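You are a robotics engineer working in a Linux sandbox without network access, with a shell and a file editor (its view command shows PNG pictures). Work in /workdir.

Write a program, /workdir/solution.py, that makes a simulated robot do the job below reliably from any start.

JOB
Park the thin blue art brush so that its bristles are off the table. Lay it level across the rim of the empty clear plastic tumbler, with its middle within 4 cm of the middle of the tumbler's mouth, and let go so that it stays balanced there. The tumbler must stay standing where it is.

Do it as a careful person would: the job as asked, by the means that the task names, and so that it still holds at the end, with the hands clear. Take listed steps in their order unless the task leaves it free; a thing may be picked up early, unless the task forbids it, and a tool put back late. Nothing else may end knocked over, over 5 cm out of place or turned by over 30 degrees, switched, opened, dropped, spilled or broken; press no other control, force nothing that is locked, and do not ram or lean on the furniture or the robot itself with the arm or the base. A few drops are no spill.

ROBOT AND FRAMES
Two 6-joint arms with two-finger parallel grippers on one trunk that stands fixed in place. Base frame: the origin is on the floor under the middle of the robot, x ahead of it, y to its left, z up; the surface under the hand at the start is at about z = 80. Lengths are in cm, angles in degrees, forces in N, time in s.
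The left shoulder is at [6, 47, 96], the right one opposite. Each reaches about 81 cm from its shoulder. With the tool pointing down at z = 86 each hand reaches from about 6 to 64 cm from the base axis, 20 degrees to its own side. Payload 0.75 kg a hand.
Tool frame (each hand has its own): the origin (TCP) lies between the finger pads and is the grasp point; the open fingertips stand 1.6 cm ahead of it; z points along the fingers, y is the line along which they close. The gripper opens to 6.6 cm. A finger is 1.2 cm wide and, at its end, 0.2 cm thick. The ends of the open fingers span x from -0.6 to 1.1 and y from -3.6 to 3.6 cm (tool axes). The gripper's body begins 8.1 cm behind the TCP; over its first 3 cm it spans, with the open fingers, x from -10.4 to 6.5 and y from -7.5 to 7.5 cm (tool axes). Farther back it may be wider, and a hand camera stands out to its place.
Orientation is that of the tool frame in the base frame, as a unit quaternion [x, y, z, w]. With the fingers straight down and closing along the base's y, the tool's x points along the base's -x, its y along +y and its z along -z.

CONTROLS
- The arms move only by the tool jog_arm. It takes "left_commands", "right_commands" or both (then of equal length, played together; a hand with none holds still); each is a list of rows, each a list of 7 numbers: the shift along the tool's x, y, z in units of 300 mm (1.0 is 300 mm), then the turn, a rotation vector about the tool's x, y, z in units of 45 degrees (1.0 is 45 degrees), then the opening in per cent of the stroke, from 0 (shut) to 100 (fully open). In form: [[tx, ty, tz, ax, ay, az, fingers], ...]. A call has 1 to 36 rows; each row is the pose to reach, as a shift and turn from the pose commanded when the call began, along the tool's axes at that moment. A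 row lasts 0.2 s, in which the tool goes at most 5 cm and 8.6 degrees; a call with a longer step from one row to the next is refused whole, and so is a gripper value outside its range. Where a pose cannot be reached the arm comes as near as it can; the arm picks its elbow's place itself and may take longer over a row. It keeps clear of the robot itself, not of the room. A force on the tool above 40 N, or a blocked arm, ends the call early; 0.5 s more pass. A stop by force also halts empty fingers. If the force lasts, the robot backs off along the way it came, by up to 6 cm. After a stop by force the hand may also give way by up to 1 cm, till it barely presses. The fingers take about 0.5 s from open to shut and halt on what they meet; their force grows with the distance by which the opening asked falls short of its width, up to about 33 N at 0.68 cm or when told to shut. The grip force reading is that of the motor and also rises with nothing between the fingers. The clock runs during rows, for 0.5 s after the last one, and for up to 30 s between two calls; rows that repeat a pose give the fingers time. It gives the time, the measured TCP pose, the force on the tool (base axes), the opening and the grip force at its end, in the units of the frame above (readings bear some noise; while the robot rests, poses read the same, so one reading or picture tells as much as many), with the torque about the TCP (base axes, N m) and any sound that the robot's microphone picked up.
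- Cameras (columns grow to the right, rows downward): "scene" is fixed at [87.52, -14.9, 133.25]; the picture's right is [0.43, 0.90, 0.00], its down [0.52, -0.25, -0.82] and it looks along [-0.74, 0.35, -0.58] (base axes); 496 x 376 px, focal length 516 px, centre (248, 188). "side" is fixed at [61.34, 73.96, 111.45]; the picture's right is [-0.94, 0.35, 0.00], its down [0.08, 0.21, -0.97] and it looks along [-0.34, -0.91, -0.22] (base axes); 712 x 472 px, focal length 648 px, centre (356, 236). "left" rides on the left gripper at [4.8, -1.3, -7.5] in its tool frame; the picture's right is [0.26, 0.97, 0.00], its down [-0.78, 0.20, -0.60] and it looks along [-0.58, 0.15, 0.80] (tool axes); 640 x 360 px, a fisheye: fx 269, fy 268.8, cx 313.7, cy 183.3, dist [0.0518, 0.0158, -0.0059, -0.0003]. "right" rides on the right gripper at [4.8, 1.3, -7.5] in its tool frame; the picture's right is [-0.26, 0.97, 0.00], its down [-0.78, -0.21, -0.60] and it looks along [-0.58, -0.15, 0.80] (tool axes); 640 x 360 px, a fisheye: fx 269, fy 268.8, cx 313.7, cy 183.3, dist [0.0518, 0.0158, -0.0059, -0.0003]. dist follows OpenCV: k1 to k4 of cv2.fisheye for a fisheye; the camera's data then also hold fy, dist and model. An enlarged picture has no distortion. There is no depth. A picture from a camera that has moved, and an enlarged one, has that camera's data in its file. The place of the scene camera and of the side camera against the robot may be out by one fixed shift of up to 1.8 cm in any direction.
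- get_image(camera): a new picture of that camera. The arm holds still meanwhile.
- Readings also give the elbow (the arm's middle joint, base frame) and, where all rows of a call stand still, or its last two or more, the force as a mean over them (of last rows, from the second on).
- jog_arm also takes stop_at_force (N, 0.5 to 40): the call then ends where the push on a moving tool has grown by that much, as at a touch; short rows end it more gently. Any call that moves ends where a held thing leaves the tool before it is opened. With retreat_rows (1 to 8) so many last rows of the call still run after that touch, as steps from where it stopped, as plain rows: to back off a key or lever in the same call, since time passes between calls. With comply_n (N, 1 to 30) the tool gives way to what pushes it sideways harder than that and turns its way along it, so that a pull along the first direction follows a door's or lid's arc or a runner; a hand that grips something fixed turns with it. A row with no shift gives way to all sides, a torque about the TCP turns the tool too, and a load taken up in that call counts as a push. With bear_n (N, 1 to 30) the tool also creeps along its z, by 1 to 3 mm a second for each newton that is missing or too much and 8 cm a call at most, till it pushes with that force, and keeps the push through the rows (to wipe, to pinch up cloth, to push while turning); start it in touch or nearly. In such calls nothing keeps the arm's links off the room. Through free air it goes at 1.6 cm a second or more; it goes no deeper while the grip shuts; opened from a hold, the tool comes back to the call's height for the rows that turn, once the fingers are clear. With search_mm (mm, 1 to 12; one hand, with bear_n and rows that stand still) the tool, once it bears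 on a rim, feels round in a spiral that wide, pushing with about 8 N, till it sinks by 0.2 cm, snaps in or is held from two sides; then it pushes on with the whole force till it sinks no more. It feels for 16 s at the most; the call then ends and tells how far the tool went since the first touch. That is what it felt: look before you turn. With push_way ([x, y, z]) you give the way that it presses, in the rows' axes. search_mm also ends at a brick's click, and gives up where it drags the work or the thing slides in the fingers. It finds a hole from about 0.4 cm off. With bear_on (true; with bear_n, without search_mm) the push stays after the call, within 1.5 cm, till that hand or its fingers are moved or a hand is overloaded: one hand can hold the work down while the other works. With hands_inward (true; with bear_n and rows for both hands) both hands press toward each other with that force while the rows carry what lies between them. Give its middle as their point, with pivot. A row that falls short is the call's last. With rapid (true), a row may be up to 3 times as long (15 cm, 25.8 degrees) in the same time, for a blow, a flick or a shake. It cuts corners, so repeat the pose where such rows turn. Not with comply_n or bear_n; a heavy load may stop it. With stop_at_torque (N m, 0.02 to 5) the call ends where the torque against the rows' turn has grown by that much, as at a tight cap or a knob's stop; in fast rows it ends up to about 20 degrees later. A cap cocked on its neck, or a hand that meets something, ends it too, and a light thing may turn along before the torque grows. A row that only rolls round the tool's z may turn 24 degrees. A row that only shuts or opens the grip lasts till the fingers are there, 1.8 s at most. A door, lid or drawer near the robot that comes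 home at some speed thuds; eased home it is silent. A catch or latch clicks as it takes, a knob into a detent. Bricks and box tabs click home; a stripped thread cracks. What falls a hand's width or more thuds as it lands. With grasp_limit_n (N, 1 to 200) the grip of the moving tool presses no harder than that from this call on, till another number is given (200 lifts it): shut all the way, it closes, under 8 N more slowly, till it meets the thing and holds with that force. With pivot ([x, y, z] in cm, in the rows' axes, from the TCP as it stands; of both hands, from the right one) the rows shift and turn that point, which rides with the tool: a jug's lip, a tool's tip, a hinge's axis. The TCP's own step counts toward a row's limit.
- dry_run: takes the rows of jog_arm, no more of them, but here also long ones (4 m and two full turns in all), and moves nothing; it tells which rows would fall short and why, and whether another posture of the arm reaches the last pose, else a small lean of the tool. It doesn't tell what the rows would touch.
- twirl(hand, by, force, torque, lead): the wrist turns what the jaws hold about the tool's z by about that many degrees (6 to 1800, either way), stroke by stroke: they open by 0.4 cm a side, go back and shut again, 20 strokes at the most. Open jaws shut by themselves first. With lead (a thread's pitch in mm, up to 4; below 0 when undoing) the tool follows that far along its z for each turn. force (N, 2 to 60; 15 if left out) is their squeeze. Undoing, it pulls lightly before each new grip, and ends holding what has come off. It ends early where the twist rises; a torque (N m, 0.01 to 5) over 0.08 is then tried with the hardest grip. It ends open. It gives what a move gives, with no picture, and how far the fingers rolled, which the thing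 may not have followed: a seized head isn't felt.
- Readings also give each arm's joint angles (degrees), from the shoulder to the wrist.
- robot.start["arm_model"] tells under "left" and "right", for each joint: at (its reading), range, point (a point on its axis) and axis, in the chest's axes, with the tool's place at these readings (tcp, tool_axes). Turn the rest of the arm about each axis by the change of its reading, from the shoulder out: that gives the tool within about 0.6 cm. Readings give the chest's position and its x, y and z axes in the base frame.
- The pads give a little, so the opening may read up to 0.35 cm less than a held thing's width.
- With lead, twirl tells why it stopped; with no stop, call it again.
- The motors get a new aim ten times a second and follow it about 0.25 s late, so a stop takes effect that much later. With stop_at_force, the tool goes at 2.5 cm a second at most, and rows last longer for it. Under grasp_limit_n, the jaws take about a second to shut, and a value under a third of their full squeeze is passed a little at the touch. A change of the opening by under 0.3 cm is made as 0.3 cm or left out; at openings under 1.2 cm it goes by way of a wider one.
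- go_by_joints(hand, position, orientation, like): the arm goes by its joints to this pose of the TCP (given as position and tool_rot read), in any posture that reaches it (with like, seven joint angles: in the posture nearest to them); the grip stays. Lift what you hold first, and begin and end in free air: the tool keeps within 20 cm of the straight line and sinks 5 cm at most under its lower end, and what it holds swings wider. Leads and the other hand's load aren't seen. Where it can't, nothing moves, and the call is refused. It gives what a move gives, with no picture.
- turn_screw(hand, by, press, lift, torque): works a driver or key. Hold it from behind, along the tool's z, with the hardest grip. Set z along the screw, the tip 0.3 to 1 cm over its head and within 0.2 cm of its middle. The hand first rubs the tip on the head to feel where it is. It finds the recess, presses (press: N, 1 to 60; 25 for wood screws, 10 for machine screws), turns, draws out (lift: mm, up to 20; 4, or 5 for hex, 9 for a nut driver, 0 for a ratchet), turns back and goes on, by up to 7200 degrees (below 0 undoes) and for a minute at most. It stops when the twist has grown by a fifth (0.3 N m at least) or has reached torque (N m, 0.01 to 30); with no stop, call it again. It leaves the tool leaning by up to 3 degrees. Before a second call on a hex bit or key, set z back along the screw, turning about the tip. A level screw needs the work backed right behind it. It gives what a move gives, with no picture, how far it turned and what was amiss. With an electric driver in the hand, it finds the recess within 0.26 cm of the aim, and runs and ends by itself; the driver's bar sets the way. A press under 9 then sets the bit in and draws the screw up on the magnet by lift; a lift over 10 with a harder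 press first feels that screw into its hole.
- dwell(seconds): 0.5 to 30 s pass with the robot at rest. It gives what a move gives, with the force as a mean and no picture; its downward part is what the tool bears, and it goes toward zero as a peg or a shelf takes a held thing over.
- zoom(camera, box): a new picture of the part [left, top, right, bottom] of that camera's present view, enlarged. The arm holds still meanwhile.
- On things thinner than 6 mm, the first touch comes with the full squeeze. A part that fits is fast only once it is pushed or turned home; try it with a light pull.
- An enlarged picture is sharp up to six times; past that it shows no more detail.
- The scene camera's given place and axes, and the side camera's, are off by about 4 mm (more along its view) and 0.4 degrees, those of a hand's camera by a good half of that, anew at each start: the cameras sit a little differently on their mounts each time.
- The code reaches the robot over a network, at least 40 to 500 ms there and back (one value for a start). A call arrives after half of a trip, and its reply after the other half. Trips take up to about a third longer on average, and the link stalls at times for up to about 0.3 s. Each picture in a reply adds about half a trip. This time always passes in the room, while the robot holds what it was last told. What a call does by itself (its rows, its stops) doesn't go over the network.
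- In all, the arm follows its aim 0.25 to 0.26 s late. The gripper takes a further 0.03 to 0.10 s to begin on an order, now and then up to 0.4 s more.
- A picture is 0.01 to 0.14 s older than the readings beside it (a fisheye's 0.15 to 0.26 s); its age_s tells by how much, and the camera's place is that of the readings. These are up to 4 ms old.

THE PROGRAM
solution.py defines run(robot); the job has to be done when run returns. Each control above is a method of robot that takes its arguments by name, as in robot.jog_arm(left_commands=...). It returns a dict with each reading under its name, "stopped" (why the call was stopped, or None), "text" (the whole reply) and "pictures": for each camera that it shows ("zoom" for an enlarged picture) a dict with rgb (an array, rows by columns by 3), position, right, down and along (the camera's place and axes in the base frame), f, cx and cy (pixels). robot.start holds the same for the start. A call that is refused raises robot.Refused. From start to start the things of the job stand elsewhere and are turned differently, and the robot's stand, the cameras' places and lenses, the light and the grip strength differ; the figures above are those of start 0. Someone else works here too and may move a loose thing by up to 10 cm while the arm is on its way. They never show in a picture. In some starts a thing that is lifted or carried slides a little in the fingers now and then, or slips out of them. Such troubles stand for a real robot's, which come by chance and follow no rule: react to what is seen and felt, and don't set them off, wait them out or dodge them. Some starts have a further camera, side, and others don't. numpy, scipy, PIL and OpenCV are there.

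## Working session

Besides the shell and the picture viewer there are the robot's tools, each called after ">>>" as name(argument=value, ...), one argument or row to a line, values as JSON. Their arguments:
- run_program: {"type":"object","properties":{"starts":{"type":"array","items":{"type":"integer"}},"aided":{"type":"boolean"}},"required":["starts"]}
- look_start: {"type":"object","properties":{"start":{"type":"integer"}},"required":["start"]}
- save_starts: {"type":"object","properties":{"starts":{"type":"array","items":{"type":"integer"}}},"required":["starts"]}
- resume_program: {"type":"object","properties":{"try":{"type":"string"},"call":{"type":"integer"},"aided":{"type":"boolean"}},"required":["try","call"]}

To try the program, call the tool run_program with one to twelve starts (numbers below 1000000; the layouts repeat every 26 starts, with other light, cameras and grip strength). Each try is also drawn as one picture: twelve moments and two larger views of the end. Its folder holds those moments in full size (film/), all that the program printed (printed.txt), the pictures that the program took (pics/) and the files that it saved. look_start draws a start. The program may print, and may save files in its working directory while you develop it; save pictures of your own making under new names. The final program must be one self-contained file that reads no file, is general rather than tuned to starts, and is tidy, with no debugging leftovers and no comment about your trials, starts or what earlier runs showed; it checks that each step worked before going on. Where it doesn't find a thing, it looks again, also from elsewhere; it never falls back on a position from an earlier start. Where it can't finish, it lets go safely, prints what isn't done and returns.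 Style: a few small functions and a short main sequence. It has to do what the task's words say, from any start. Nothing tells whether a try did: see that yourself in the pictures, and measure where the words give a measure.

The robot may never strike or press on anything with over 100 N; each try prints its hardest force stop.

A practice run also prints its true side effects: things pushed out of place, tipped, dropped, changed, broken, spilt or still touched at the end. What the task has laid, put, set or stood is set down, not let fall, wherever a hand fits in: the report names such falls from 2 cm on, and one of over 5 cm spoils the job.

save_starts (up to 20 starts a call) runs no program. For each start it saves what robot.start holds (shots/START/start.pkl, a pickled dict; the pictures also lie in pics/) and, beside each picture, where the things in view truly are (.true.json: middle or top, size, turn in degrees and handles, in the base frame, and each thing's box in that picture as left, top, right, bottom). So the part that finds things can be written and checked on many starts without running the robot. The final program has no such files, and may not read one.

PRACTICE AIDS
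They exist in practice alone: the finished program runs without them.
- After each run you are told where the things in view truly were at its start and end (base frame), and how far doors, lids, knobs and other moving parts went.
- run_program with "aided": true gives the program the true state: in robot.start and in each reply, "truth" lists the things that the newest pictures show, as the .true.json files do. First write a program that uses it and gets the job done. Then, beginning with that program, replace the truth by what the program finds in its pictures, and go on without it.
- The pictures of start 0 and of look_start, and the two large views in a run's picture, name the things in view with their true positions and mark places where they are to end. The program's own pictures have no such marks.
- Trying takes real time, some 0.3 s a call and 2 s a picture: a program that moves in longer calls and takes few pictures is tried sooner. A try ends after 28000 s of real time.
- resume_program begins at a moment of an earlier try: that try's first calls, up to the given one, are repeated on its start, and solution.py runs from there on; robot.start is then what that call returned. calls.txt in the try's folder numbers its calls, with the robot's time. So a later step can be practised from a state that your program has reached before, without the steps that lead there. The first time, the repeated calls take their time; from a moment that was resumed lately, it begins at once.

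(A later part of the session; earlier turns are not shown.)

>>> run_program(
  starts=[0],
  aided=true,
)

```text
start 0: the program ran to its end; ended at 48 s after 52 calls; force stops 0; side effects: none; picture: runs/004_start0/film.png
truly, at the start (base frame, cm): art brush middle [33.4, 9.7, 80.5], turned -92.0 degrees; plastic tumbler middle [52.5, 13.8, 83.6], turned -97.0 degrees
truly, at the end (base frame, cm): art brush middle [52.5, 14.4, 87.7], turned -95.0 degrees; plastic tumbler middle [52.5, 13.8, 83.6], turned -97.0 degrees; pink-tipped cup-g stirring stick middle [70.8, 3.9, 85.4], turned -12.0 degrees; paint cup middle [72.1, 10.3, 83.7], turned -90.0 degrees; orange-tipped cup-g stirring stick middle [73.4, 17.3, 85.6], turned 99.0 degrees; paint cup middle [73.1, 18.9, 83.7], turned -90.0 degrees; paint cup middle [72.3, 3.6, 83.7], turned -90.0 degrees; orange-tipped cup-l stirring stick middle [71.6, -2.9, 85.4], turned -9.0 degrees; pink-tipped cup-p stirring stick middle [74.0, 27.8, 85.6], turned 132.0 degrees; paint cup middle [72.8, 29.1, 83.7], turned -90.0 degrees; paint cup middle [73.1, -3.1, 83.7], turned -90.0 degrees; paper cup middle [81.4, 16.6, 83.1], turned -82.0 degrees; yellow-tipped cup-l stirring stick middle [74.4, -9.2, 85.4], turned -147.0 degrees; paint cup middle [73.2, -10.0, 83.7], turned -90.0 degrees; paper cup middle [81.4, 0.9, 83.1], turned -75.0 degrees; paper cup middle [82.4, 23.8, 83.1], turned -58.0 degrees
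95.0, 'tilt': 1, 'foot_top_z': [88.3, 89.5]}
over89.5 aim [52.5 13.8 89.5] got [52.55 13.72 89.22] rot err [ 0.16 -0.   -0.11] F [15.1, -10.9, 3.7] gap 0.78 14.7 None [] t 39.6 2.0
{'name': 'art brush', 'centre': [52.6, 14.6, 88.0], 'size': [22.5, 0.9, 1.0], 'yaw': -95.0, 'tilt': 1, 'foot_top_z': [87.5, 88.6]}
{'name': 'art brush', 'centre': [52.6, 14.6, 88.0], 'size': [22.5, 0.9, 1.0], 'yaw': -95.0, 'tilt': 1, 'foot_top_z': [87.5, 88.6]} {'name': 'plastic tumbler', 'centre': [52.5, 13.8, 83.6], 'size': [9.1, 8.9, 7.3], 'yaw': -97.0, 'tilt': 0, 'foot_top_z': [80.0, 87.3]}
lower aim [52.55 13.72 89.02] got [52.43 13.57 88.98] rot err [-0.32  0.17 -0.11] F [14.8, -10.6, 4.4] gap 0.78 14.6 None [] t 41.5 1.7
{'name': 'art brush', 'centre': [52.5, 14.5, 87.8], 'size': [22.5, 0.9, 1.0], 'yaw': -95.0, 'tilt': 0, 'foot_top_z': [87.3, 88.3]} {'name': 'plastic tumbler', 'centre': [52.5, 13.8, 83.6], 'size': [9.1, 8.9, 7.3], 'yaw': -97.0, 'tilt': 0, 'foot_top_z': [80.0, 87.3]}
zoom (376, 496, 3) 1507.0 ['stopped', 'text', '2.92 times; it has an f, cx and cy of its own', 'truth', 'pictures'] {'name': 'art brush', 'centre': [52.5, 14.5, 87.8], 'size': [22.5, 0.9, 1.0], 'yaw': -95.0, 'tilt': 0, 'foot_top_z': [87.2, 88.3]}
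zoom (472, 712, 3) 2267.0 ['stopped', 'text', '3.50 times; it has an f, cx and cy of its own', 'truth', 'pictures'] {'name': 'art brush', 'centre': [52.5, 14.5, 87.8], 'size': [22.5, 0.9, 1.0], 'yaw': -95.0, 'tilt': 0, 'foot_top_z': [87.2, 88.3]}
open aim [52.43 13.57 88.98] got [52.46 13.65 88.67] rot err [ 0.24 -0.09 -0.  ] F [16.6, -11.8, 3.2] gap 2.28 0.0 None [] t 45.0 2.2
{'name': 'art brush', 'centre': [52.5, 14.4, 87.7], 'size': [22.5, 0.9, 1.0], 'yaw': -95.0, 'tilt': 1, 'foot_top_z': [87.0, 88.4]}
away aim [52.46 13.65 98.67] got [52.35 13.73 97.28] rot err [-0.66 -0.8  -0.08] F [-10.8, 8.2, -1.4] gap 2.28 0.0 None [] t 46.9 1.5
{'name': 'art brush', 'centre': [52.5, 14.4, 87.7], 'size': [22.5, 0.9, 1.0], 'yaw': -95.0, 'tilt': 1, 'foot_top_z': [87.0, 88.4]}
zoom (376, 496, 3) 1507.0 ['stopped', 'text', '2.92 times; it has an f, cx and cy of its own', 'truth', 'pictures'] {'name': 'art brush', 'centre': [52.5, 14.4, 87.7], 'size': [22.5, 0.9, 1.0], 'yaw': -95.0, 'tilt': 1, 'foot_top_z': [87.0, 88.4]}
zoom (472, 712, 3) 2267.0 ['stopped', 'text', '3.50 times; it has an f, cx and cy of its own', 'truth', 'pictures'] {'name': 'art brush', 'centre': [52.5, 14.4, 87.7], 'size': [22.5, 0.9, 1.0], 'yaw': -95.0, 'tilt': 1, 'foot_top_z': [87.0, 88.4]}
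```

```bash
cd /workdir; ls runs/004_start0 runs/004_start0/pics | grep -v json | tr '\n' ' '; echo; cut -c1-260 runs/004_start0/printed.txt | grep -v ^zoom | head -70
```

```text
runs/004_start0: calls.txt film film.png log.pkl pics printed.txt solution.py  runs/004_start0/pics: 000_left.png 000_right.png 000_scene.png 000_side.png 001_zoom.png 002_zoom.png 003_zoom.png 007_left.png 009_left.png 011_left.png 014_left.png 016_left.png 018_left.png 019_zoom.png 020_zoom.png 023_zoom.png 024_zoom.png 028_zoom.png 029_zoom.png 030_left.png 032_left.png 034_left.png 037_left.png 039_left.png 041_left.png 043_left.png 046_left.png 047_scene.png 049_scene.png 050_zoom.png 051_zoom.png 052_left.png 054_left.png 057_left.png 058_zoom.png 059_zoom.png 
[{'name': 'art brush', 'centre': [33.4, 9.7, 80.5], 'size': [22.5, 0.9, 1.0], 'yaw': -92.0, 'tilt': 0, 'foot_top_z': [80.0, 81.0]}, {'name': 'plastic tumbler', 'centre': [52.5, 13.8, 83.6], 'size': [9.1, 8.9, 7.3], 'yaw': -97.0, 'tilt': 0, 'foot_top_z': [80.0,
other aim [ 30. -35. 106.] got [ 30.09 -34.93 105.83] rot err [0.34 0.57 0.  ] F [11.4, 7.3, 6.4] gap 6.6 0.1 None [] t 4.2 3.0
time: 4.2
left_position: [33.72, 24.88, 110.22]
left_tool_rot: [0.001, 1.0, 0.005, -0.003]
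left_contact_force: [0.4, 0.6, 0.3]
left_torque: [-0.1, 0.02, -0.07]
left_finger_gap: 6.6
left_gripper_force: 0.2
left_joint angles: [38.7, 0.0, 0.0, 82.0, -0.2, 98.6, 38.6]
left_elbow: [10.6, 43.3, 126.0]
right_position: [30.09, -34.93, 105.83]
right_tool_rot: [0.0, 1.0, 0.003, -0.005]
right_contact_force: [11.4, 7.3, 6.4]
right_torque: [-0.15, 0.17, -0.06]
right_finger_gap: 6.6
right_gripper_force: 0.1
right_joint angles: [26.1, -16.7, 0.0, 107.9, 0.6, 89.1, 26.1]
right_elbow: [3.39, -48.3, 126.4]
right joints allow a turn about the tool's z of: [150.0, -200.0]
chest position: [0.01, -0.0, 95.99]
chest axes: [[1.0, 0.0, 0.0], [0.0, 1.0, 0.0], [0.0, 0.0, 1.0]]
hover102 aim [ 33.37   8.7  102.  ] got [ 33.28   8.97 102.15] rot err [ 0.24 -0.09  0.38] F [-11.2, 16.0, -6.5] gap 6.6 0.0 None [] t 7.6 2.8
hover94 aim [33.37  8.7  94.  ] got [33.63  8.37 94.49] rot err [-0.41 -0.56 -0.11] F [2.7, -3.7, 6.5] gap 6.6 0.1 None [] t 9.5 1.5
hover88 aim [33.37  8.7  88.  ] got [33.29  8.61 88.1 ] rot err [-0.16  0.    0.06] F [3.2, -2.5, 5.7] gap 3.6 0.1 None [] t 11.5 1.6
hover85 aim [33.37  8.7  85.  ] got [33.34  8.57 85.02] rot err [-0.16  0.    0.06] F [3.0, -3.1, 6.6] gap 3.6 0.1 None [] t 13.2 1.4
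hover85 aim [33.37  8.7  85.  ] got [33.33  8.65 84.78] rot err [ 0.    0.16 -0.43] F [-3.7, 3.1, 1.4] gap 3.6 0.0 None [] t 15.0 1.3
hover83.5 aim [33.37  8.7  83.5 ] got [33.36  8.71 83.67] rot err [ 0.16 -0.   -0.27] F [1.8, -4.3, 6.5] gap 3.6 0.1 None [] t 16.5 1.1
touch aim [33.37  8.7  80.5 ] got [33.35  8.75 81.61] rot err [-0.08  0.08  0.06] F [-3.1, 4.8, -1.0] gap 3.6 0.2 stopped in row 10 (left hand): the force on the tool changed by as much as was asked; the commanded pose now lies on the row's line, as far along 
up aim [33.35  8.75 81.91] got [33.27  8.86 81.62] rot err [0.16 0.16 0.06] F [-2.9, 4.3, -3.8] gap 3.6 0.0 None [] t 22.3 1.2
close aim [33.27  8.86 81.62] got [33.32  8.88 81.65] rot err [ 0.08 -0.08 -0.  ] F [2.0, -3.2, 0.2] gap 0.78 14.3 None [] t 25.9 4.1
time: 25.9
left_position: [33.32, 8.88, 81.65]
left_tool_rot: [0.719, 0.695, 0.001, -0.002]
left_contact_force: [2.0, -3.2, 0.2]
left_mean force: [0.54, -0.87, -0.79]
left_torque: [0.12, -0.01, 0.01]
left_finger_gap: 0.78
left_gripper_force: 14.3
left_joint angles: [54.4, 33.8, 0.0, 88.5, -0.1, 58.1, -37.5]
left_elbow: [18.61, 29.39, 117.61]
right_position: [29.97, -35.03, 105.79]
right_tool_rot: [0.001, 1.0, 0.005, -0.005]
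right_contact_force: [-0.1, -0.5, -1.5]
right_mean force: [0.49, 0.11, -0.58]
right_torque: [0.08, -0.14, -0.01]
right_finger_gap: 6.6
right_gripper_force: 0.0
right_joint angles: [25.9, -17.0, 0.0, 108.3, 0.8, 89.1, 26.0]
right_elbow: [3.19, -48.29, 126.39]
left joints allow a turn about the tool's z of: [130.0, -210.0]
chest position: [0.01, -0.0, 95.99]
chest axes: [[1.0, 0.0, 0.0], [0.0, 1.0, 0.0], [0.0, 0.0, 1.0]]
lift aim [33.32  8.88 84.65] got [33.04  9.26 83.49] rot err [1.31 0.79 0.06] F [-0.3, 1.4, -10.1] gap 0.78 14.7 None [] t 28.4 1.9
{'name': 'art brush', 'centre': [33.2, 10.1, 82.3], 'size': [22.5, 0.9, 1.0], 'yaw': -95.0, 'tilt': 1, 'foot_top_z': [81.7, 83.0]}
lift aim [33.04  9.26 93.  ] got [32.97  9.22 93.01] rot err [0.   0.16 0.06] F [-2.5, 0.9, -10.1] gap 0.78 14.3 None [] t 30.5 2.3
{'name': 'art brush', 'centre': [33.1, 10.1, 91.9], 'size': [22.5, 0.9, 1.0], 'yaw': -95.0, 'tilt': 1, 'foot_top_z': [91.4, 92.4]}
over93 aim [52.5 13.8 93. ] got [52.59 13.38 94.95] rot err [-1.96 -0.94 -0.11] F [-26.9, 18.3, -7.5] gap 0.78 15.0 None [] t 33.3 3.2
{'name': 'art brush', 'centre': [52.7, 14.3, 93.7], 'size': [22.5, 0.9, 1.0], 'yaw': -94.0, 'tilt': 2, 'foot_top_z': [92.9, 94.5]}
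over93 aim [52.5 13.8 93. ] got [52.57 13.76 93.49] rot err [-0.49 -0.32  0.06] F [5.7, -3.8, 6.0] gap 0.78 14.8 None [] t 34.8 1.9
{'name': 'art brush', 'centre': [52.6, 14.7, 92.3], 'size': [22.5, 0.9, 1.0], 'yaw': -94.0, 'tilt': 1, 'foot_top_z': [91.7, 92.8]}
over91 aim [52.5 13.8 91. ] got [52.55 13.98 90.15] rot err [0.49 0.32 0.06] F [14.3, -10.1, 5.2] gap 0.78 14.6 None [] t 36.4 1.7
{'name': 'art brush', 'centre': [52.6, 14.9, 89.0], 'size': [22.5, 0.9, 1.0], 'yaw': -94.0, 'tilt': 1, 'foot_top_z': [88.4, 89.6]}
over90 aim [52.5 13.8 90. ] got [52.54 13.96 90.12] rot err [ 0.41  0.24 -0.11] F [-2.8, 2.8, 1.2] gap 0.78 14.4 None [] t 38.1 1.7
{'name': 'art brush', 'centre': [52.6, 14.9, 88.9], 'size': [22.5, 0.9, 1.0], 'yaw': -95.0, 'tilt': 1, 'foot_top_z': [88.3, 89.5]}
over89.5 aim [52.5 13.8 89.5] got [52.55 13.72 89.22] rot err [ 0.16 -0.   -0.11] F [15.1, -10.9, 3.7] gap 0.78 14.7 None [] t 39.6 2.0
{'name': 'art brush', 'centre': [52.6, 14.6, 88.0], 'size': [22.5, 0.9, 1.0], 'yaw': -95.0, 'tilt': 1, 'foot_top_z': [87.5, 88.6]}
{'name': 'art brush', 'centre': [52.6, 14.6, 88.0], 'size': [22.5, 0.9, 1.0], 'yaw': -95.0, 'tilt': 1, 'foot_top_z': [87.5, 88.6]} {'name': 'plastic tumbler', 'centre': [52.5, 13.8, 83.6], 'size': [9.1, 8.9, 7.3], 'yaw': -97.0, 'tilt': 0, 'foot_top_z': [80.0, 
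lower aim [52.55 13.72 89.02] got [52.43 13.57 88.98] rot err [-0.32  0.17 -0.11] F [14.8, -10.6, 4.4] gap 0.78 14.6 None [] t 41.5 1.7
{'name': 'art brush', 'centre': [52.5, 14.5, 87.8], 'size': [22.5, 0.9, 1.0], 'yaw': -95.0, 'tilt': 0, 'foot_top_z': [87.3, 88.3]} {'name': 'plastic tumbler', 'centre': [52.5, 13.8, 83.6], 'size': [9.1, 8.9, 7.3], 'yaw': -97.0, 'tilt': 0, 'foot_top_z': [80.0, 
```

View /workdir/runs/004_start0/film.png

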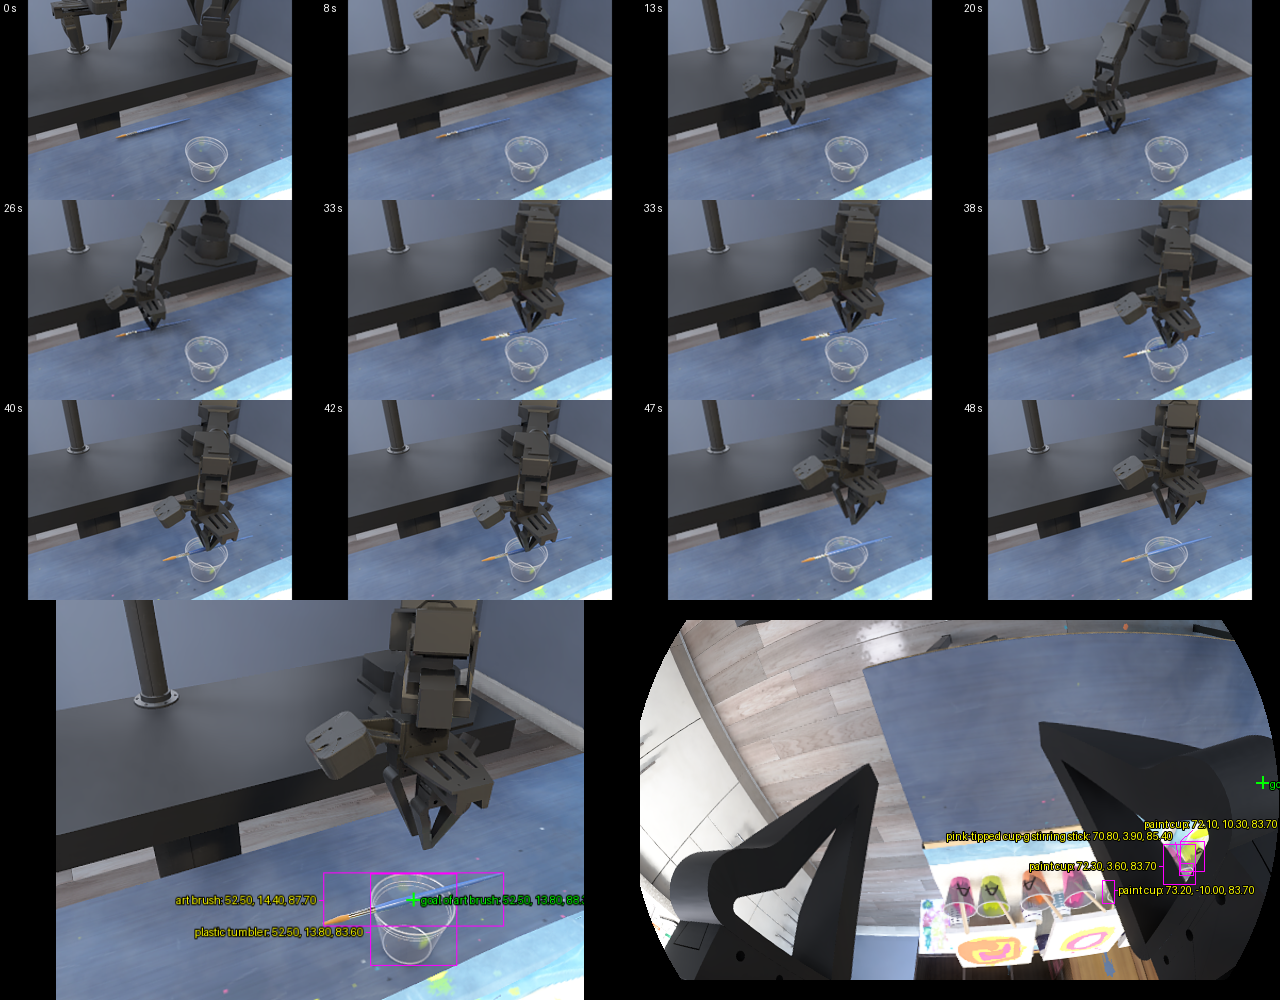

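```bash
cd /workdir; cat > tile.py <<'E'
import sys, cv2, numpy as np, os
def tile(ims,cols,out,labels=None,scale=1):
    if scale!=1: ims=[cv2.resize(i,None,fx=scale,fy=scale,interpolation=cv2.INTER_AREA if scale<1 else cv2.INTER_CUBIC) for i in ims]
    H=max(i.shape[0] for i in ims); W=max(i.shape[1] for i in ims)
    M=np.zeros((-(-len(ims)//cols)*H,cols*W,3),np.uint8)
    for k,im in enumerate(ims):
        im=im.copy() if im.ndim==3 else cv2.cvtColor(im,cv2.COLOR_GRAY2BGR)
        if labels: cv2.putText(im,str(labels[k]),(4,16),0,0.5,(0,255,255),1)
        r,c=divmod(k,cols); M[r*H:r*H+im.shape[0],c*W:c*W+im.shape[1]]=im
    cv2.imwrite(out,M)
if __name__=='__main__':
    tile([cv2.imread(f) for f in sys.argv[3:]],int(sys.argv[1]),sys.argv[2],[os.path.basename(f) for f in sys.argv[3:]])
E
P=runs/004_start0/pics; python3 tile.py 3 v/a.png $P/{007,009,011,018,030,034,039,052,057}_left.png;  python3 tile.py 3 v/b.png $P/{001,002,003,029,050,051}_zoom.png
```

```text
(no output)
```

View /workdir/v/a.png

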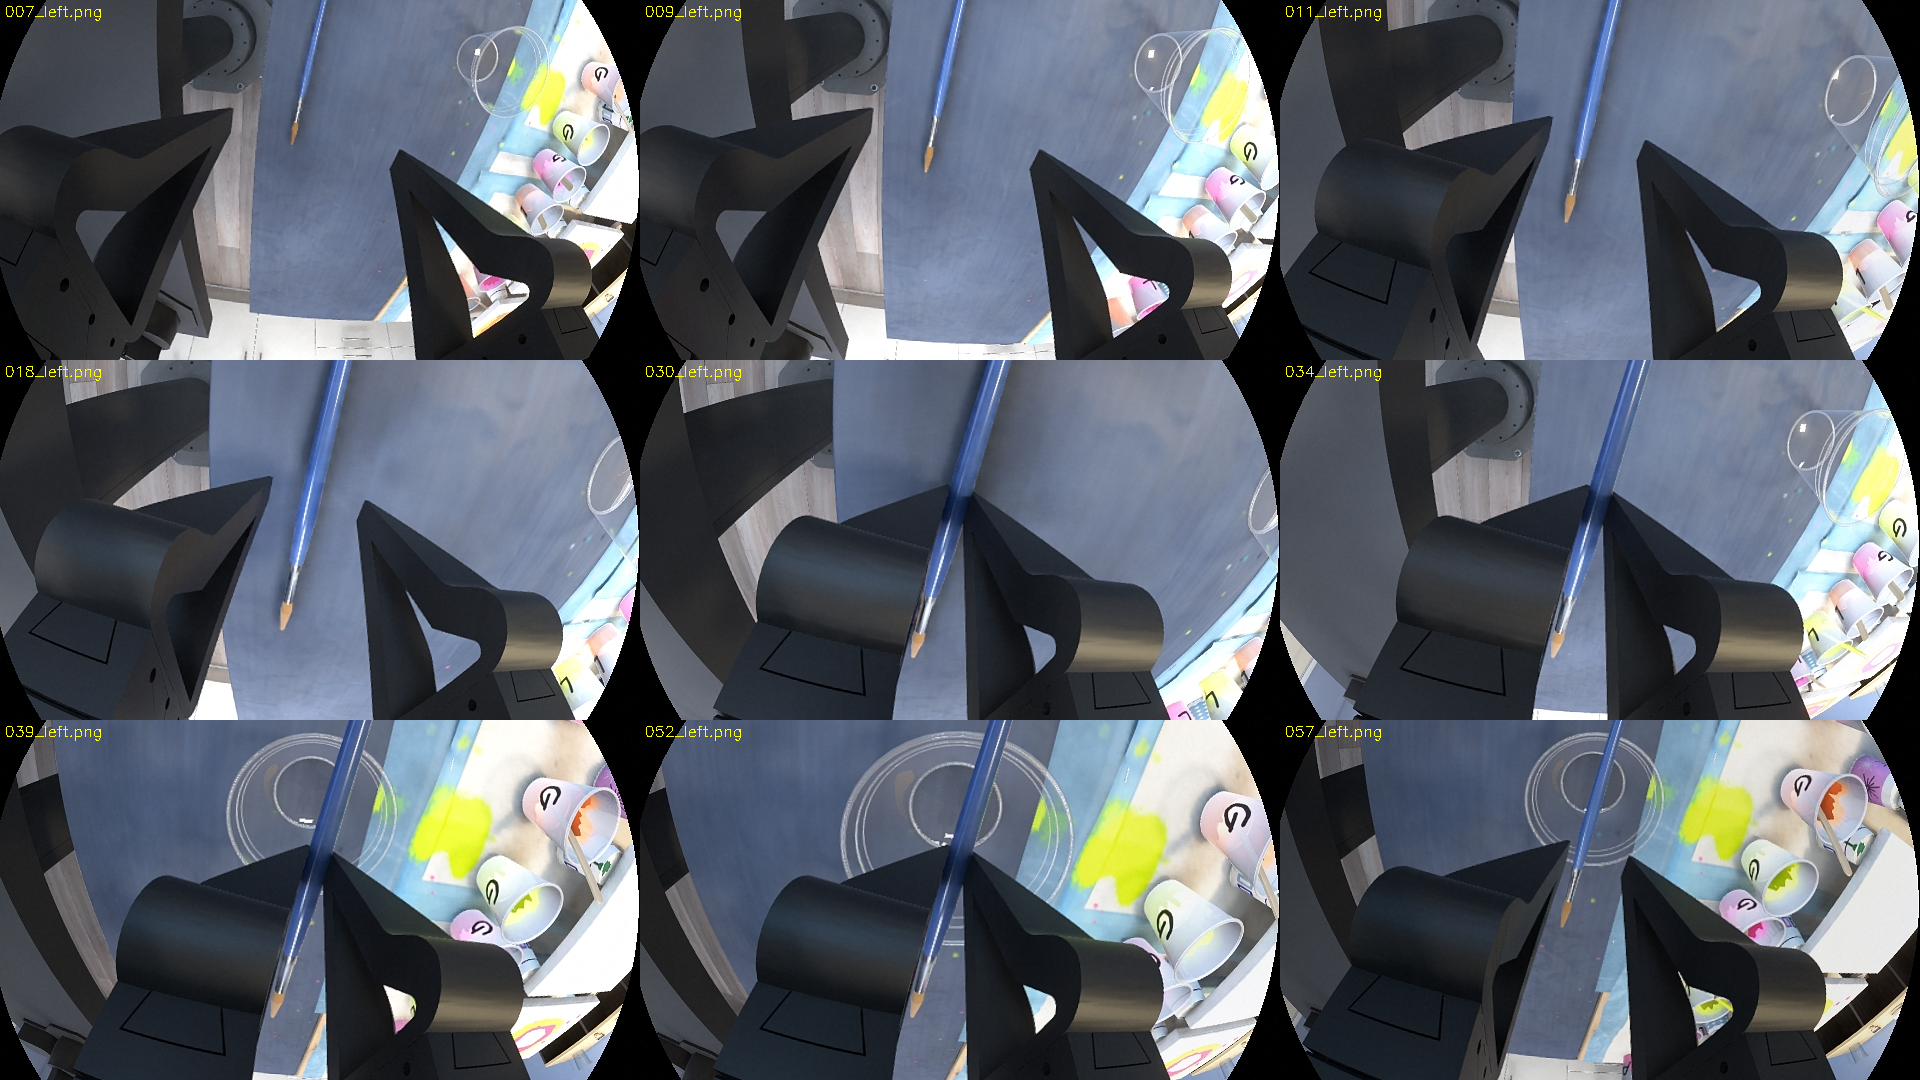

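View /workdir/v/b.png

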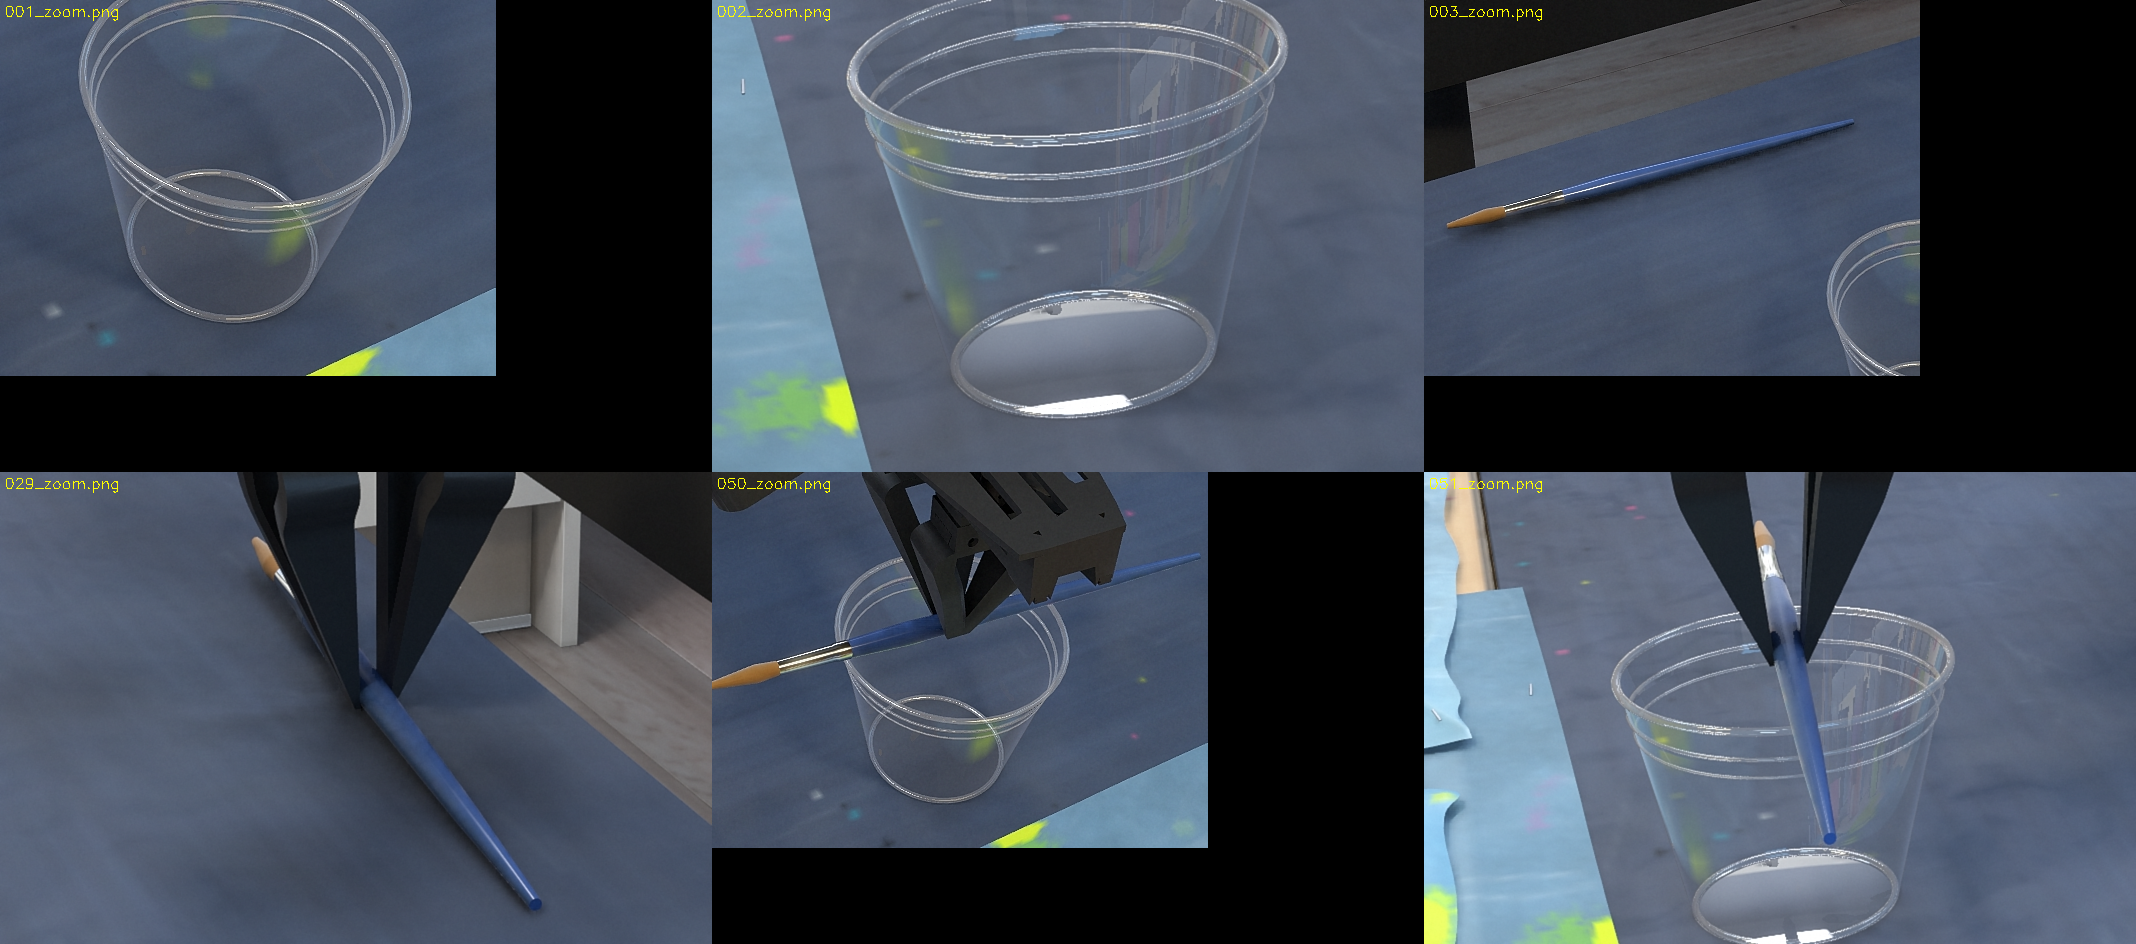

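```bash
cd /workdir; python3 - <<'E'
import pickle
L=pickle.load(open('runs/004_start0/log.pkl','rb'))
for t,r in L:
    if t=='touch': print(r['stopped']); print(list(r))
    if t in('img94',): print(r['text'], list(r), {k:v for k,v in r['pictures']['left'].items() if k!='rgb'})
    if t=='zoom': z=r
print(z['text'], {k:v for k,v in z['pictures']['zoom'].items() if k!='rgb'})
E
head -30 runs/004_start0/calls.txt | cut -c1-200
cat > solution.py <<'E'
import numpy as np, pickle, time
from scipy.spatial.transform import Rotation as Rot
def down(yaw):
    return Rot.from_euler('z',yaw,degrees=True)*Rot.from_quat([0,1,0,0])
class Arm:
    def __init__(s,robot,side):
        s.robot=robot; s.side=side; s.r=robot.start; s.grip=100; s.cp=s.p; s.cR=s.R
    @property
    def p(s): return np.array(s.r[s.side+'_position'])
    @property
    def R(s): return Rot.from_quat(s.r[s.side+'_tool_rot'])
    def move(s,p=None,R=None,grip=None,step=3.0,hold=0,tag='',**kw):
        p=s.cp if p is None else np.array(p,float); R=s.cR if R is None else R
        d=s.cR.inv().apply(p-s.cp); w=(s.cR.inv()*R).as_rotvec(degrees=True)
        n=int(max(1,np.ceil(np.linalg.norm(d)/step),np.ceil(np.linalg.norm(w)/8)))
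        if grip is not None: s.grip=grip
        rows=[[*(d*k/n/30),*(w*k/n/45),s.grip] for k in list(range(1,n+1))+[n]*hold]
        s.r=s.robot.jog_arm(**{s.side+'_commands':[[float(x) for x in r] for r in rows]},**kw)
        s.cp,s.cR=p,R; s.show(tag)
    def show(s,tag):
        print(tag,'cmd',s.cp.round(2),'off',(s.p-s.cp).round(2),'rot',(s.R*s.cR.inv()).as_rotvec(degrees=True).round(1),'F',s.r[s.side+'_contact_force'],s.r['stopped'] or '','t',s.r['time'])
def run(robot):
    A=Arm(robot,'left')
    A.move([46,5,102],down(-60),tag='go')
    for k in range(2): A.move(hold=4,tag='still')
    A.r=robot.dwell(seconds=3); A.show('dwell')
    A.move([46,5,98],tag='down')
    for k in range(2): A.move(hold=4,tag='still')
    for k in range(7): A.move(A.cp-[0,0,.2],step=.1,tag='d.2')
    A.move(hold=4,grip=50,tag='grip')
    A.move(hold=4,grip=100,tag='grip')
    A.r=robot.dwell(seconds=3); A.show('dwell')
    for k in range(4): A.move(A.cp+[.3,0,0],step=.1,tag='x.3')
    for k in range(4): A.move(A.cp+[0,.3,0],step=.1,tag='y.3')
    for k in range(4): A.move(A.cp+[0,0,.5],step=.25,tag='u.5')
    for k in range(3): A.move(A.cp+[0,0,-1],step=.25,tag='d1')
E
```

```text
taken ['stopped', 'text', 'taken', 'truth', 'pictures'] {'position': array([ 32.42,  13.27, 101.88]), 'right': array([0.9752, 0.2211, 0.0076]), 'down': array([ 0.1718, -0.7783,  0.6039]), 'along': array([ 0.1395, -0.5876, -0.7971]), 'f': 269.0, 'cx': 313.7, 'cy': 183.3, 'fy': 268.8, 'dist': array([ 0.0518,  0.0158, -0.0059, -0.0003]), 'model': 'fisheye', 'age_s': 0.214}
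stopped in row 10 (left hand): the force on the tool changed by as much as was asked; the commanded pose now lies on the row's line, as far along as the tool got
['stopped', 'text', 'time', 'left_position', 'left_tool_rot', 'left_contact_force', 'left_torque', 'left_finger_gap', 'left_gripper_force', 'left_joint angles', 'left_elbow', 'right_position', 'right_tool_rot', 'right_contact_force', 'right_torque', 'right_finger_gap', 'right_gripper_force', 'right_joint angles', 'right_elbow', "left joints allow a turn about the tool's z of", 'chest position', 'chest axes', 'stopped in row 10 (left hand)', 'truth', 'pictures']
3.50 times; it has an f, cx and cy of its own {'position': array([ 61.34,  73.96, 111.45]), 'right': array([-0.9382,  0.346 ,  0.    ]), 'down': array([ 0.0771,  0.209 , -0.9749]), 'along': array([-0.3373, -0.9147, -0.2228]), 'f': 2267.0, 'cx': 803.5, 'cy': -153.8, 'age_s': 0.022}
1 0.2 s zoom
2 0.5 s zoom
3 0.9 s zoom
4 4.2 s jog_arm
5 7.6 s jog_arm
6 7.8 s get_image
7 9.5 s jog_arm
8 9.8 s get_image
9 11.5 s jog_arm
10 11.7 s get_image
11 13.2 s jog_arm
12 13.5 s get_image
13 15.0 s jog_arm
14 15.3 s get_image
15 16.5 s jog_arm
16 16.8 s get_image
17 17.2 s zoom
18 17.6 s zoom
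19 20.4 s jog_arm
20 20.7 s zoom
21 21.0 s zoom
22 22.3 s jog_arm
23 25.9 s jog_arm
24 26.2 s zoom
25 26.7 s zoom
26 27.1 s get_image
27 28.4 s jog_arm
28 28.6 s get_image
29 30.5 s jog_arm
30 30.8 s get_image
```

>>> run_program(
  starts=[0,4],
)

```text
start 0: the program ran to its end; ended at 52 s after 32 calls; force stops 0; side effects: art brush lies in tumbler empty, not on its rim; picture: runs/005_start0/film.png
truly, at the start (base frame, cm): art brush middle [33.4, 9.7, 80.5], turned -92.0 degrees; plastic tumbler middle [52.5, 13.8, 83.6], turned -97.0 degrees
truly, at the end (base frame, cm): art brush middle [33.4, 9.7, 80.5], turned -92.0 degrees; plastic tumbler middle [52.5, 13.8, 83.6], turned -97.0 degrees; pink-tipped cup-g stirring stick middle [70.8, 3.9, 85.4], turned -12.0 degrees; paint cup middle [72.1, 10.3, 83.7], turned -90.0 degrees; paint cup middle [72.3, 3.6, 83.7], turned -90.0 degrees; orange-tipped cup-g stirring stick middle [73.4, 17.3, 85.6], turned 99.0 degrees; orange-tipped cup-l stirring stick middle [71.6, -2.9, 85.4], turned -9.0 degrees; paint cup middle [73.1, 18.9, 83.7], turned -90.0 degrees; paint cup middle [73.1, -3.1, 83.7], turned -90.0 degrees; pink-tipped cup-p stirring stick middle [74.0, 27.8, 85.6], turned 132.0 degrees; paint cup middle [72.8, 29.1, 83.7], turned -90.0 degrees; paint cup middle [73.2, -10.0, 83.7], turned -90.0 degrees; yellow-tipped cup-l stirring stick middle [74.4, -9.2, 85.4], turned -147.0 degrees; paper cup middle [81.4, 16.6, 83.1], turned -82.0 degrees; paper cup middle [81.4, 0.9, 83.1], turned -75.0 degrees; yellow-tipped cup-p stirring stick middle [74.4, 34.9, 85.4], turned 36.0 degrees
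 F [21.5, -22.6, 5.0]  t 14.2
d.2 cmd [46.   5.  97.8] off [-2.15  3.49 -0.21] rot [ 1.5  1.  10.7] F [20.4, -21.7, 5.7]  t 15.6
d.2 cmd [46.   5.  97.6] off [-2.14  3.49 -0.37] rot [ 1.6  1.1 10.7] F [25.1, -26.0, 6.5]  t 17.0
d.2 cmd [46.   5.  97.4] off [-2.17  3.52 -0.33] rot [ 1.6  1.2 10.7] F [12.8, -13.1, 0.2]  t 18.4
d.2 cmd [46.   5.  97.2] off [-2.11  3.46 -0.16] rot [ 1.4  1.  10.7] F [22.7, -23.3, 7.0]  t 19.7
d.2 cmd [46.  5. 97.] off [-2.09  3.44  0.05] rot [ 1.3  0.9 10.7] F [20.9, -21.2, 7.0]  t 21.1
d.2 cmd [46.   5.  96.8] off [-2.14  3.5  -0.31] rot [ 1.6  1.1 10.7] F [14.0, -15.2, 2.3]  t 22.5
d.2 cmd [46.   5.  96.6] off [-2.14  3.54 -0.42] rot [ 1.6  1.2 10.7] F [26.0, -26.0, 5.5]  t 23.8
grip cmd [46.   5.  96.6] off [-2.16  3.57 -0.27] rot [ 1.7  1.3 10.7] F [-4.5, 4.3, -7.8]  t 26.1
grip cmd [46.   5.  96.6] off [-2.12  3.52 -0.22] rot [ 1.6  1.1 10.7] F [13.3, -13.8, 2.3]  t 28.1
dwell cmd [46.   5.  96.6] off [-2.14  3.53 -0.13] rot [ 1.4  1.  10.7] F [11.4, -12.2, 1.5]  t 31.9
x.3 cmd [46.3  5.  96.6] off [-2.38  3.48  0.  ] rot [ 1.2  0.9 10.7] F [-8.7, 8.1, -9.0]  t 33.3
x.3 cmd [46.6  5.  96.6] off [-2.36  3.55  0.58] rot [ 0.7  0.4 10.7] F [-15.7, 14.2, -8.3]  t 34.6
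x.3 cmd [46.9  5.  96.6] off [-2.42  3.62  1.08] rot [ 0.3  0.1 10.7] F [-19.0, 18.7, -8.7]  t 36.0
x.3 cmd [47.2  5.  96.6] off [-2.37  3.65  1.53] rot [ 0.  -0.2 10.7] F [-24.3, 21.5, -9.7]  t 37.3
y.3 cmd [47.2  5.3 96.6] off [-2.34  3.61  0.84] rot [ 0.6  0.3 10.7] F [14.3, -14.3, 6.9]  t 38.7
y.3 cmd [47.2  5.6 96.6] off [-2.3   3.6   0.08] rot [ 1.1  0.8 10.7] F [21.1, -21.5, 6.6]  t 40.0
y.3 cmd [47.2  5.9 96.6] off [-2.39  3.63 -0.38] rot [ 1.6  1.2 10.7] F [25.7, -25.1, 6.4]  t 41.5
y.3 cmd [47.2  6.2 96.6] off [-2.42  3.57 -0.38] rot [ 1.6  1.1 10.7] F [21.0, -21.5, 3.7]  t 42.9
u.5 cmd [47.2  6.2 97.1] off [-2.48  3.65 -0.72] rot [ 1.7  1.4 10.7] F [5.1, -5.6, -5.3]  t 44.0
u.5 cmd [47.2  6.2 97.6] off [-2.47  3.68 -0.65] rot [ 1.7  1.3 10.7] F [-0.7, 1.0, -8.7]  t 45.2
u.5 cmd [47.2  6.2 98.1] off [-2.49  3.68 -0.4 ] rot [ 1.6  1.1 10.7] F [-5.3, 5.9, -8.5]  t 46.3
u.5 cmd [47.2  6.2 98.6] off [-2.51  3.71 -0.06] rot [ 1.3  0.9 10.7] F [-8.4, 6.8, -9.8]  t 47.5
d1 cmd [47.2  6.2 97.6] off [-2.43  3.66 -0.09] rot [ 1.4  1.  10.7] F [23.3, -22.5, 6.8]  t 49.1
d1 cmd [47.2  6.2 96.6] off [-2.39  3.67 -0.29] rot [ 1.6  1.1 10.7] F [24.2, -22.9, 6.1]  t 50.7
d1 cmd [47.2  6.2 95.6] off [-2.41  3.69 -0.34] rot [ 1.6  1.2 10.7] F [24.0, -23.5, 4.8]  t 52.2

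start 4: the program ran to its end; ended at 51 s after 32 calls; force stops 0; side effects: art brush lies in tumbler empty, not on its rim; picture: runs/005_start4/film.png
truly, at the start (base frame, cm): art brush middle [31.1, 2.7, 80.5], turned 148.0 degrees; plastic tumbler middle [46.9, 4.1, 83.6], turned -92.0 degrees; orange-tipped cup-g stirring stick middle [68.4, 17.3, 85.6], turned 99.0 degrees; pink-tipped cup-p stirring stick middle [69.0, 27.8, 85.6], turned 132.0 degrees; paint cup middle [68.1, 18.9, 83.7], turned -90.0 degrees; paint cup middle [67.8, 29.1, 83.7], turned -90.0 degrees; orange-tipped cup-l stirring stick middle [66.6, -2.9, 85.4], turned -9.0 degrees; pink-tipped cup-l stirring stick middle [68.2, -17.5, 85.6], turned -93.0 degrees; paint cup middle [67.1, 10.3, 83.7], turned -90.0 degrees; pink-tipped cup-g stirring stick middle [65.8, 3.9, 85.4], turned -12.0 degrees; yellow-tipped cup-p stirring stick middle [69.4, 34.9, 85.4], turned 36.0 degrees; paint cup middle [68.2, -10.0, 83.7], turned -90.0 degrees; orange-tipped cup-a stirring stick middle [67.5, -26.1, 85.6], turned -108.0 degrees; yellow-tipped cup-l stirring stick middle [69.4, -9.2, 85.4], turned -147.0 degrees; paint cup middle [68.1, -19.2, 83.7], turned -90.0 degrees; paint cup middle [68.1, -3.1, 83.7], turned -90.0 degrees
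truly, at the end (base frame, cm): art brush middle [31.1, 2.7, 80.5], turned 148.0 degrees; plastic tumbler middle [46.9, 4.1, 83.6], turned -92.0 degrees; pink-tipped cup-g stirring stick middle [65.8, 3.9, 85.4], turned -12.0 degrees; paint cup middle [67.1, 10.3, 83.7], turned -90.0 degrees; paint cup middle [67.3, 3.6, 83.7], turned -90.0 degrees; orange-tipped cup-g stirring stick middle [68.4, 17.3, 85.6], turned 99.0 degrees; orange-tipped cup-l stirring stick middle [66.6, -2.9, 85.4], turned -9.0 degrees; paint cup middle [68.1, 18.9, 83.7], turned -90.0 degrees; paint cup middle [68.1, -3.1, 83.7], turned -90.0 degrees; pink-tipped cup-p stirring stick middle [69.0, 27.8, 85.6], turned 132.0 degrees; paint cup middle [67.8, 29.1, 83.7], turned -90.0 degrees; yellow-tipped cup-l stirring stick middle [69.4, -9.2, 85.4], turned -147.0 degrees; paint cup middle [68.2, -10.0, 83.7], turned -90.0 degrees; paper cup middle [76.4, 16.6, 83.1], turned -82.0 degrees; paper cup middle [76.4, 0.9, 83.1], turned -75.0 degrees; yellow-tipped cup-p stirring stick middle [69.4, 34.9, 85.4], turned 36.0 degrees
1.7, -21.4, 5.7]  t 14.0
d.2 cmd [46.   5.  97.8] off [-2.12  3.47 -0.67] rot [ 1.5  1.  11.6] F [25.7, -25.0, 7.5]  t 15.4
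d.2 cmd [46.   5.  97.6] off [-2.12  3.47 -0.62] rot [ 1.5  1.  11.6] F [19.8, -20.6, 5.0]  t 16.7
d.2 cmd [46.   5.  97.4] off [-2.11  3.48 -0.55] rot [ 1.5  1.  11.6] F [5.3, -5.1, -3.0]  t 18.1
d.2 cmd [46.   5.  97.2] off [-2.12  3.49 -0.33] rot [ 1.5  1.  11.6] F [16.3, -16.2, 4.1]  t 19.4
d.2 cmd [46.  5. 97.] off [-2.14  3.5  -0.55] rot [ 1.6  1.1 11.6] F [23.3, -24.2, 6.8]  t 20.8
d.2 cmd [46.   5.  96.8] off [-2.17  3.54 -0.79] rot [ 1.7  1.1 11.6] F [25.5, -25.3, 5.7]  t 22.1
d.2 cmd [46.   5.  96.6] off [-2.15  3.52 -0.58] rot [ 1.7  1.  11.6] F [20.4, -20.9, 5.5]  t 23.4
grip cmd [46.   5.  96.6] off [-2.21  3.56 -0.67] rot [ 1.4  0.9 11.6] F [10.9, -10.0, -0.2]  t 25.4
grip cmd [46.   5.  96.6] off [-2.23  3.61 -0.32] rot [ 1.5  1.  11.6] F [-7.8, 8.1, -8.5]  t 27.3
dwell cmd [46.   5.  96.6] off [-2.21  3.58 -0.19] rot [ 1.4  0.8 11.6] F [-3.8, 3.3, -5.3]  t 31.1
x.3 cmd [46.3  5.  96.6] off [-2.35  3.59  0.34] rot [ 1.   0.6 11.7] F [-16.1, 15.1, -9.7]  t 32.4
x.3 cmd [46.6  5.  96.6] off [-2.4   3.66  0.79] rot [ 0.6  0.2 11.7] F [-19.4, 18.1, -9.3]  t 33.7
x.3 cmd [46.9  5.  96.6] off [-2.37  3.77  1.16] rot [ 0.3 -0.  11.7] F [-23.8, 21.5, -9.7]  t 35.1
x.3 cmd [47.2  5.  96.6] off [-2.34  3.82  1.14] rot [ 0.3 -0.  11.7] F [-23.3, 21.9, -10.1]  t 36.4
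y.3 cmd [47.2  5.3 96.6] off [-2.31  3.69  0.68] rot [ 0.6  0.3 11.7] F [12.9, -13.6, 7.8]  t 37.8
y.3 cmd [47.2  5.6 96.6] off [-2.29  3.59  0.2 ] rot [ 1.   0.6 11.7] F [14.9, -17.1, 6.1]  t 39.1
y.3 cmd [47.2  5.9 96.6] off [-2.4   3.59 -0.73] rot [ 1.8  1.3 11.6] F [25.2, -25.3, 5.6]  t 40.5
y.3 cmd [47.2  6.2 96.6] off [-2.44  3.65 -0.63] rot [ 1.7  1.3 11.6] F [24.8, -25.1, 5.6]  t 41.8
u.5 cmd [47.2  6.2 97.1] off [-2.53  3.75 -1.03] rot [ 2.   1.5 11.7] F [-4.5, 4.2, -8.7]  t 42.9
u.5 cmd [47.2  6.2 97.6] off [-2.55  3.76 -0.84] rot [ 2.   1.4 11.6] F [-5.6, 4.9, -9.9]  t 44.1
u.5 cmd [47.2  6.2 98.1] off [-2.5   3.72 -0.38] rot [ 1.6  1.1 11.6] F [-8.7, 8.8, -11.2]  t 45.2
u.5 cmd [47.2  6.2 98.6] off [-2.5   3.74 -0.17] rot [ 1.3  0.9 11.7] F [-11.4, 10.1, -9.7]  t 46.3
d1 cmd [47.2  6.2 97.6] off [-2.41  3.67 -0.15] rot [ 1.3  0.9 11.6] F [22.3, -20.5, 7.6]  t 47.9
d1 cmd [47.2  6.2 96.6] off [-2.39  3.64 -0.25] rot [ 1.5  1.  11.6] F [23.5, -21.6, 6.1]  t 49.5
d1 cmd [47.2  6.2 95.6] off [-2.43  3.7  -0.58] rot [ 1.7  1.3 11.6] F [24.7, -22.9, 5.0]  t 51.0
```

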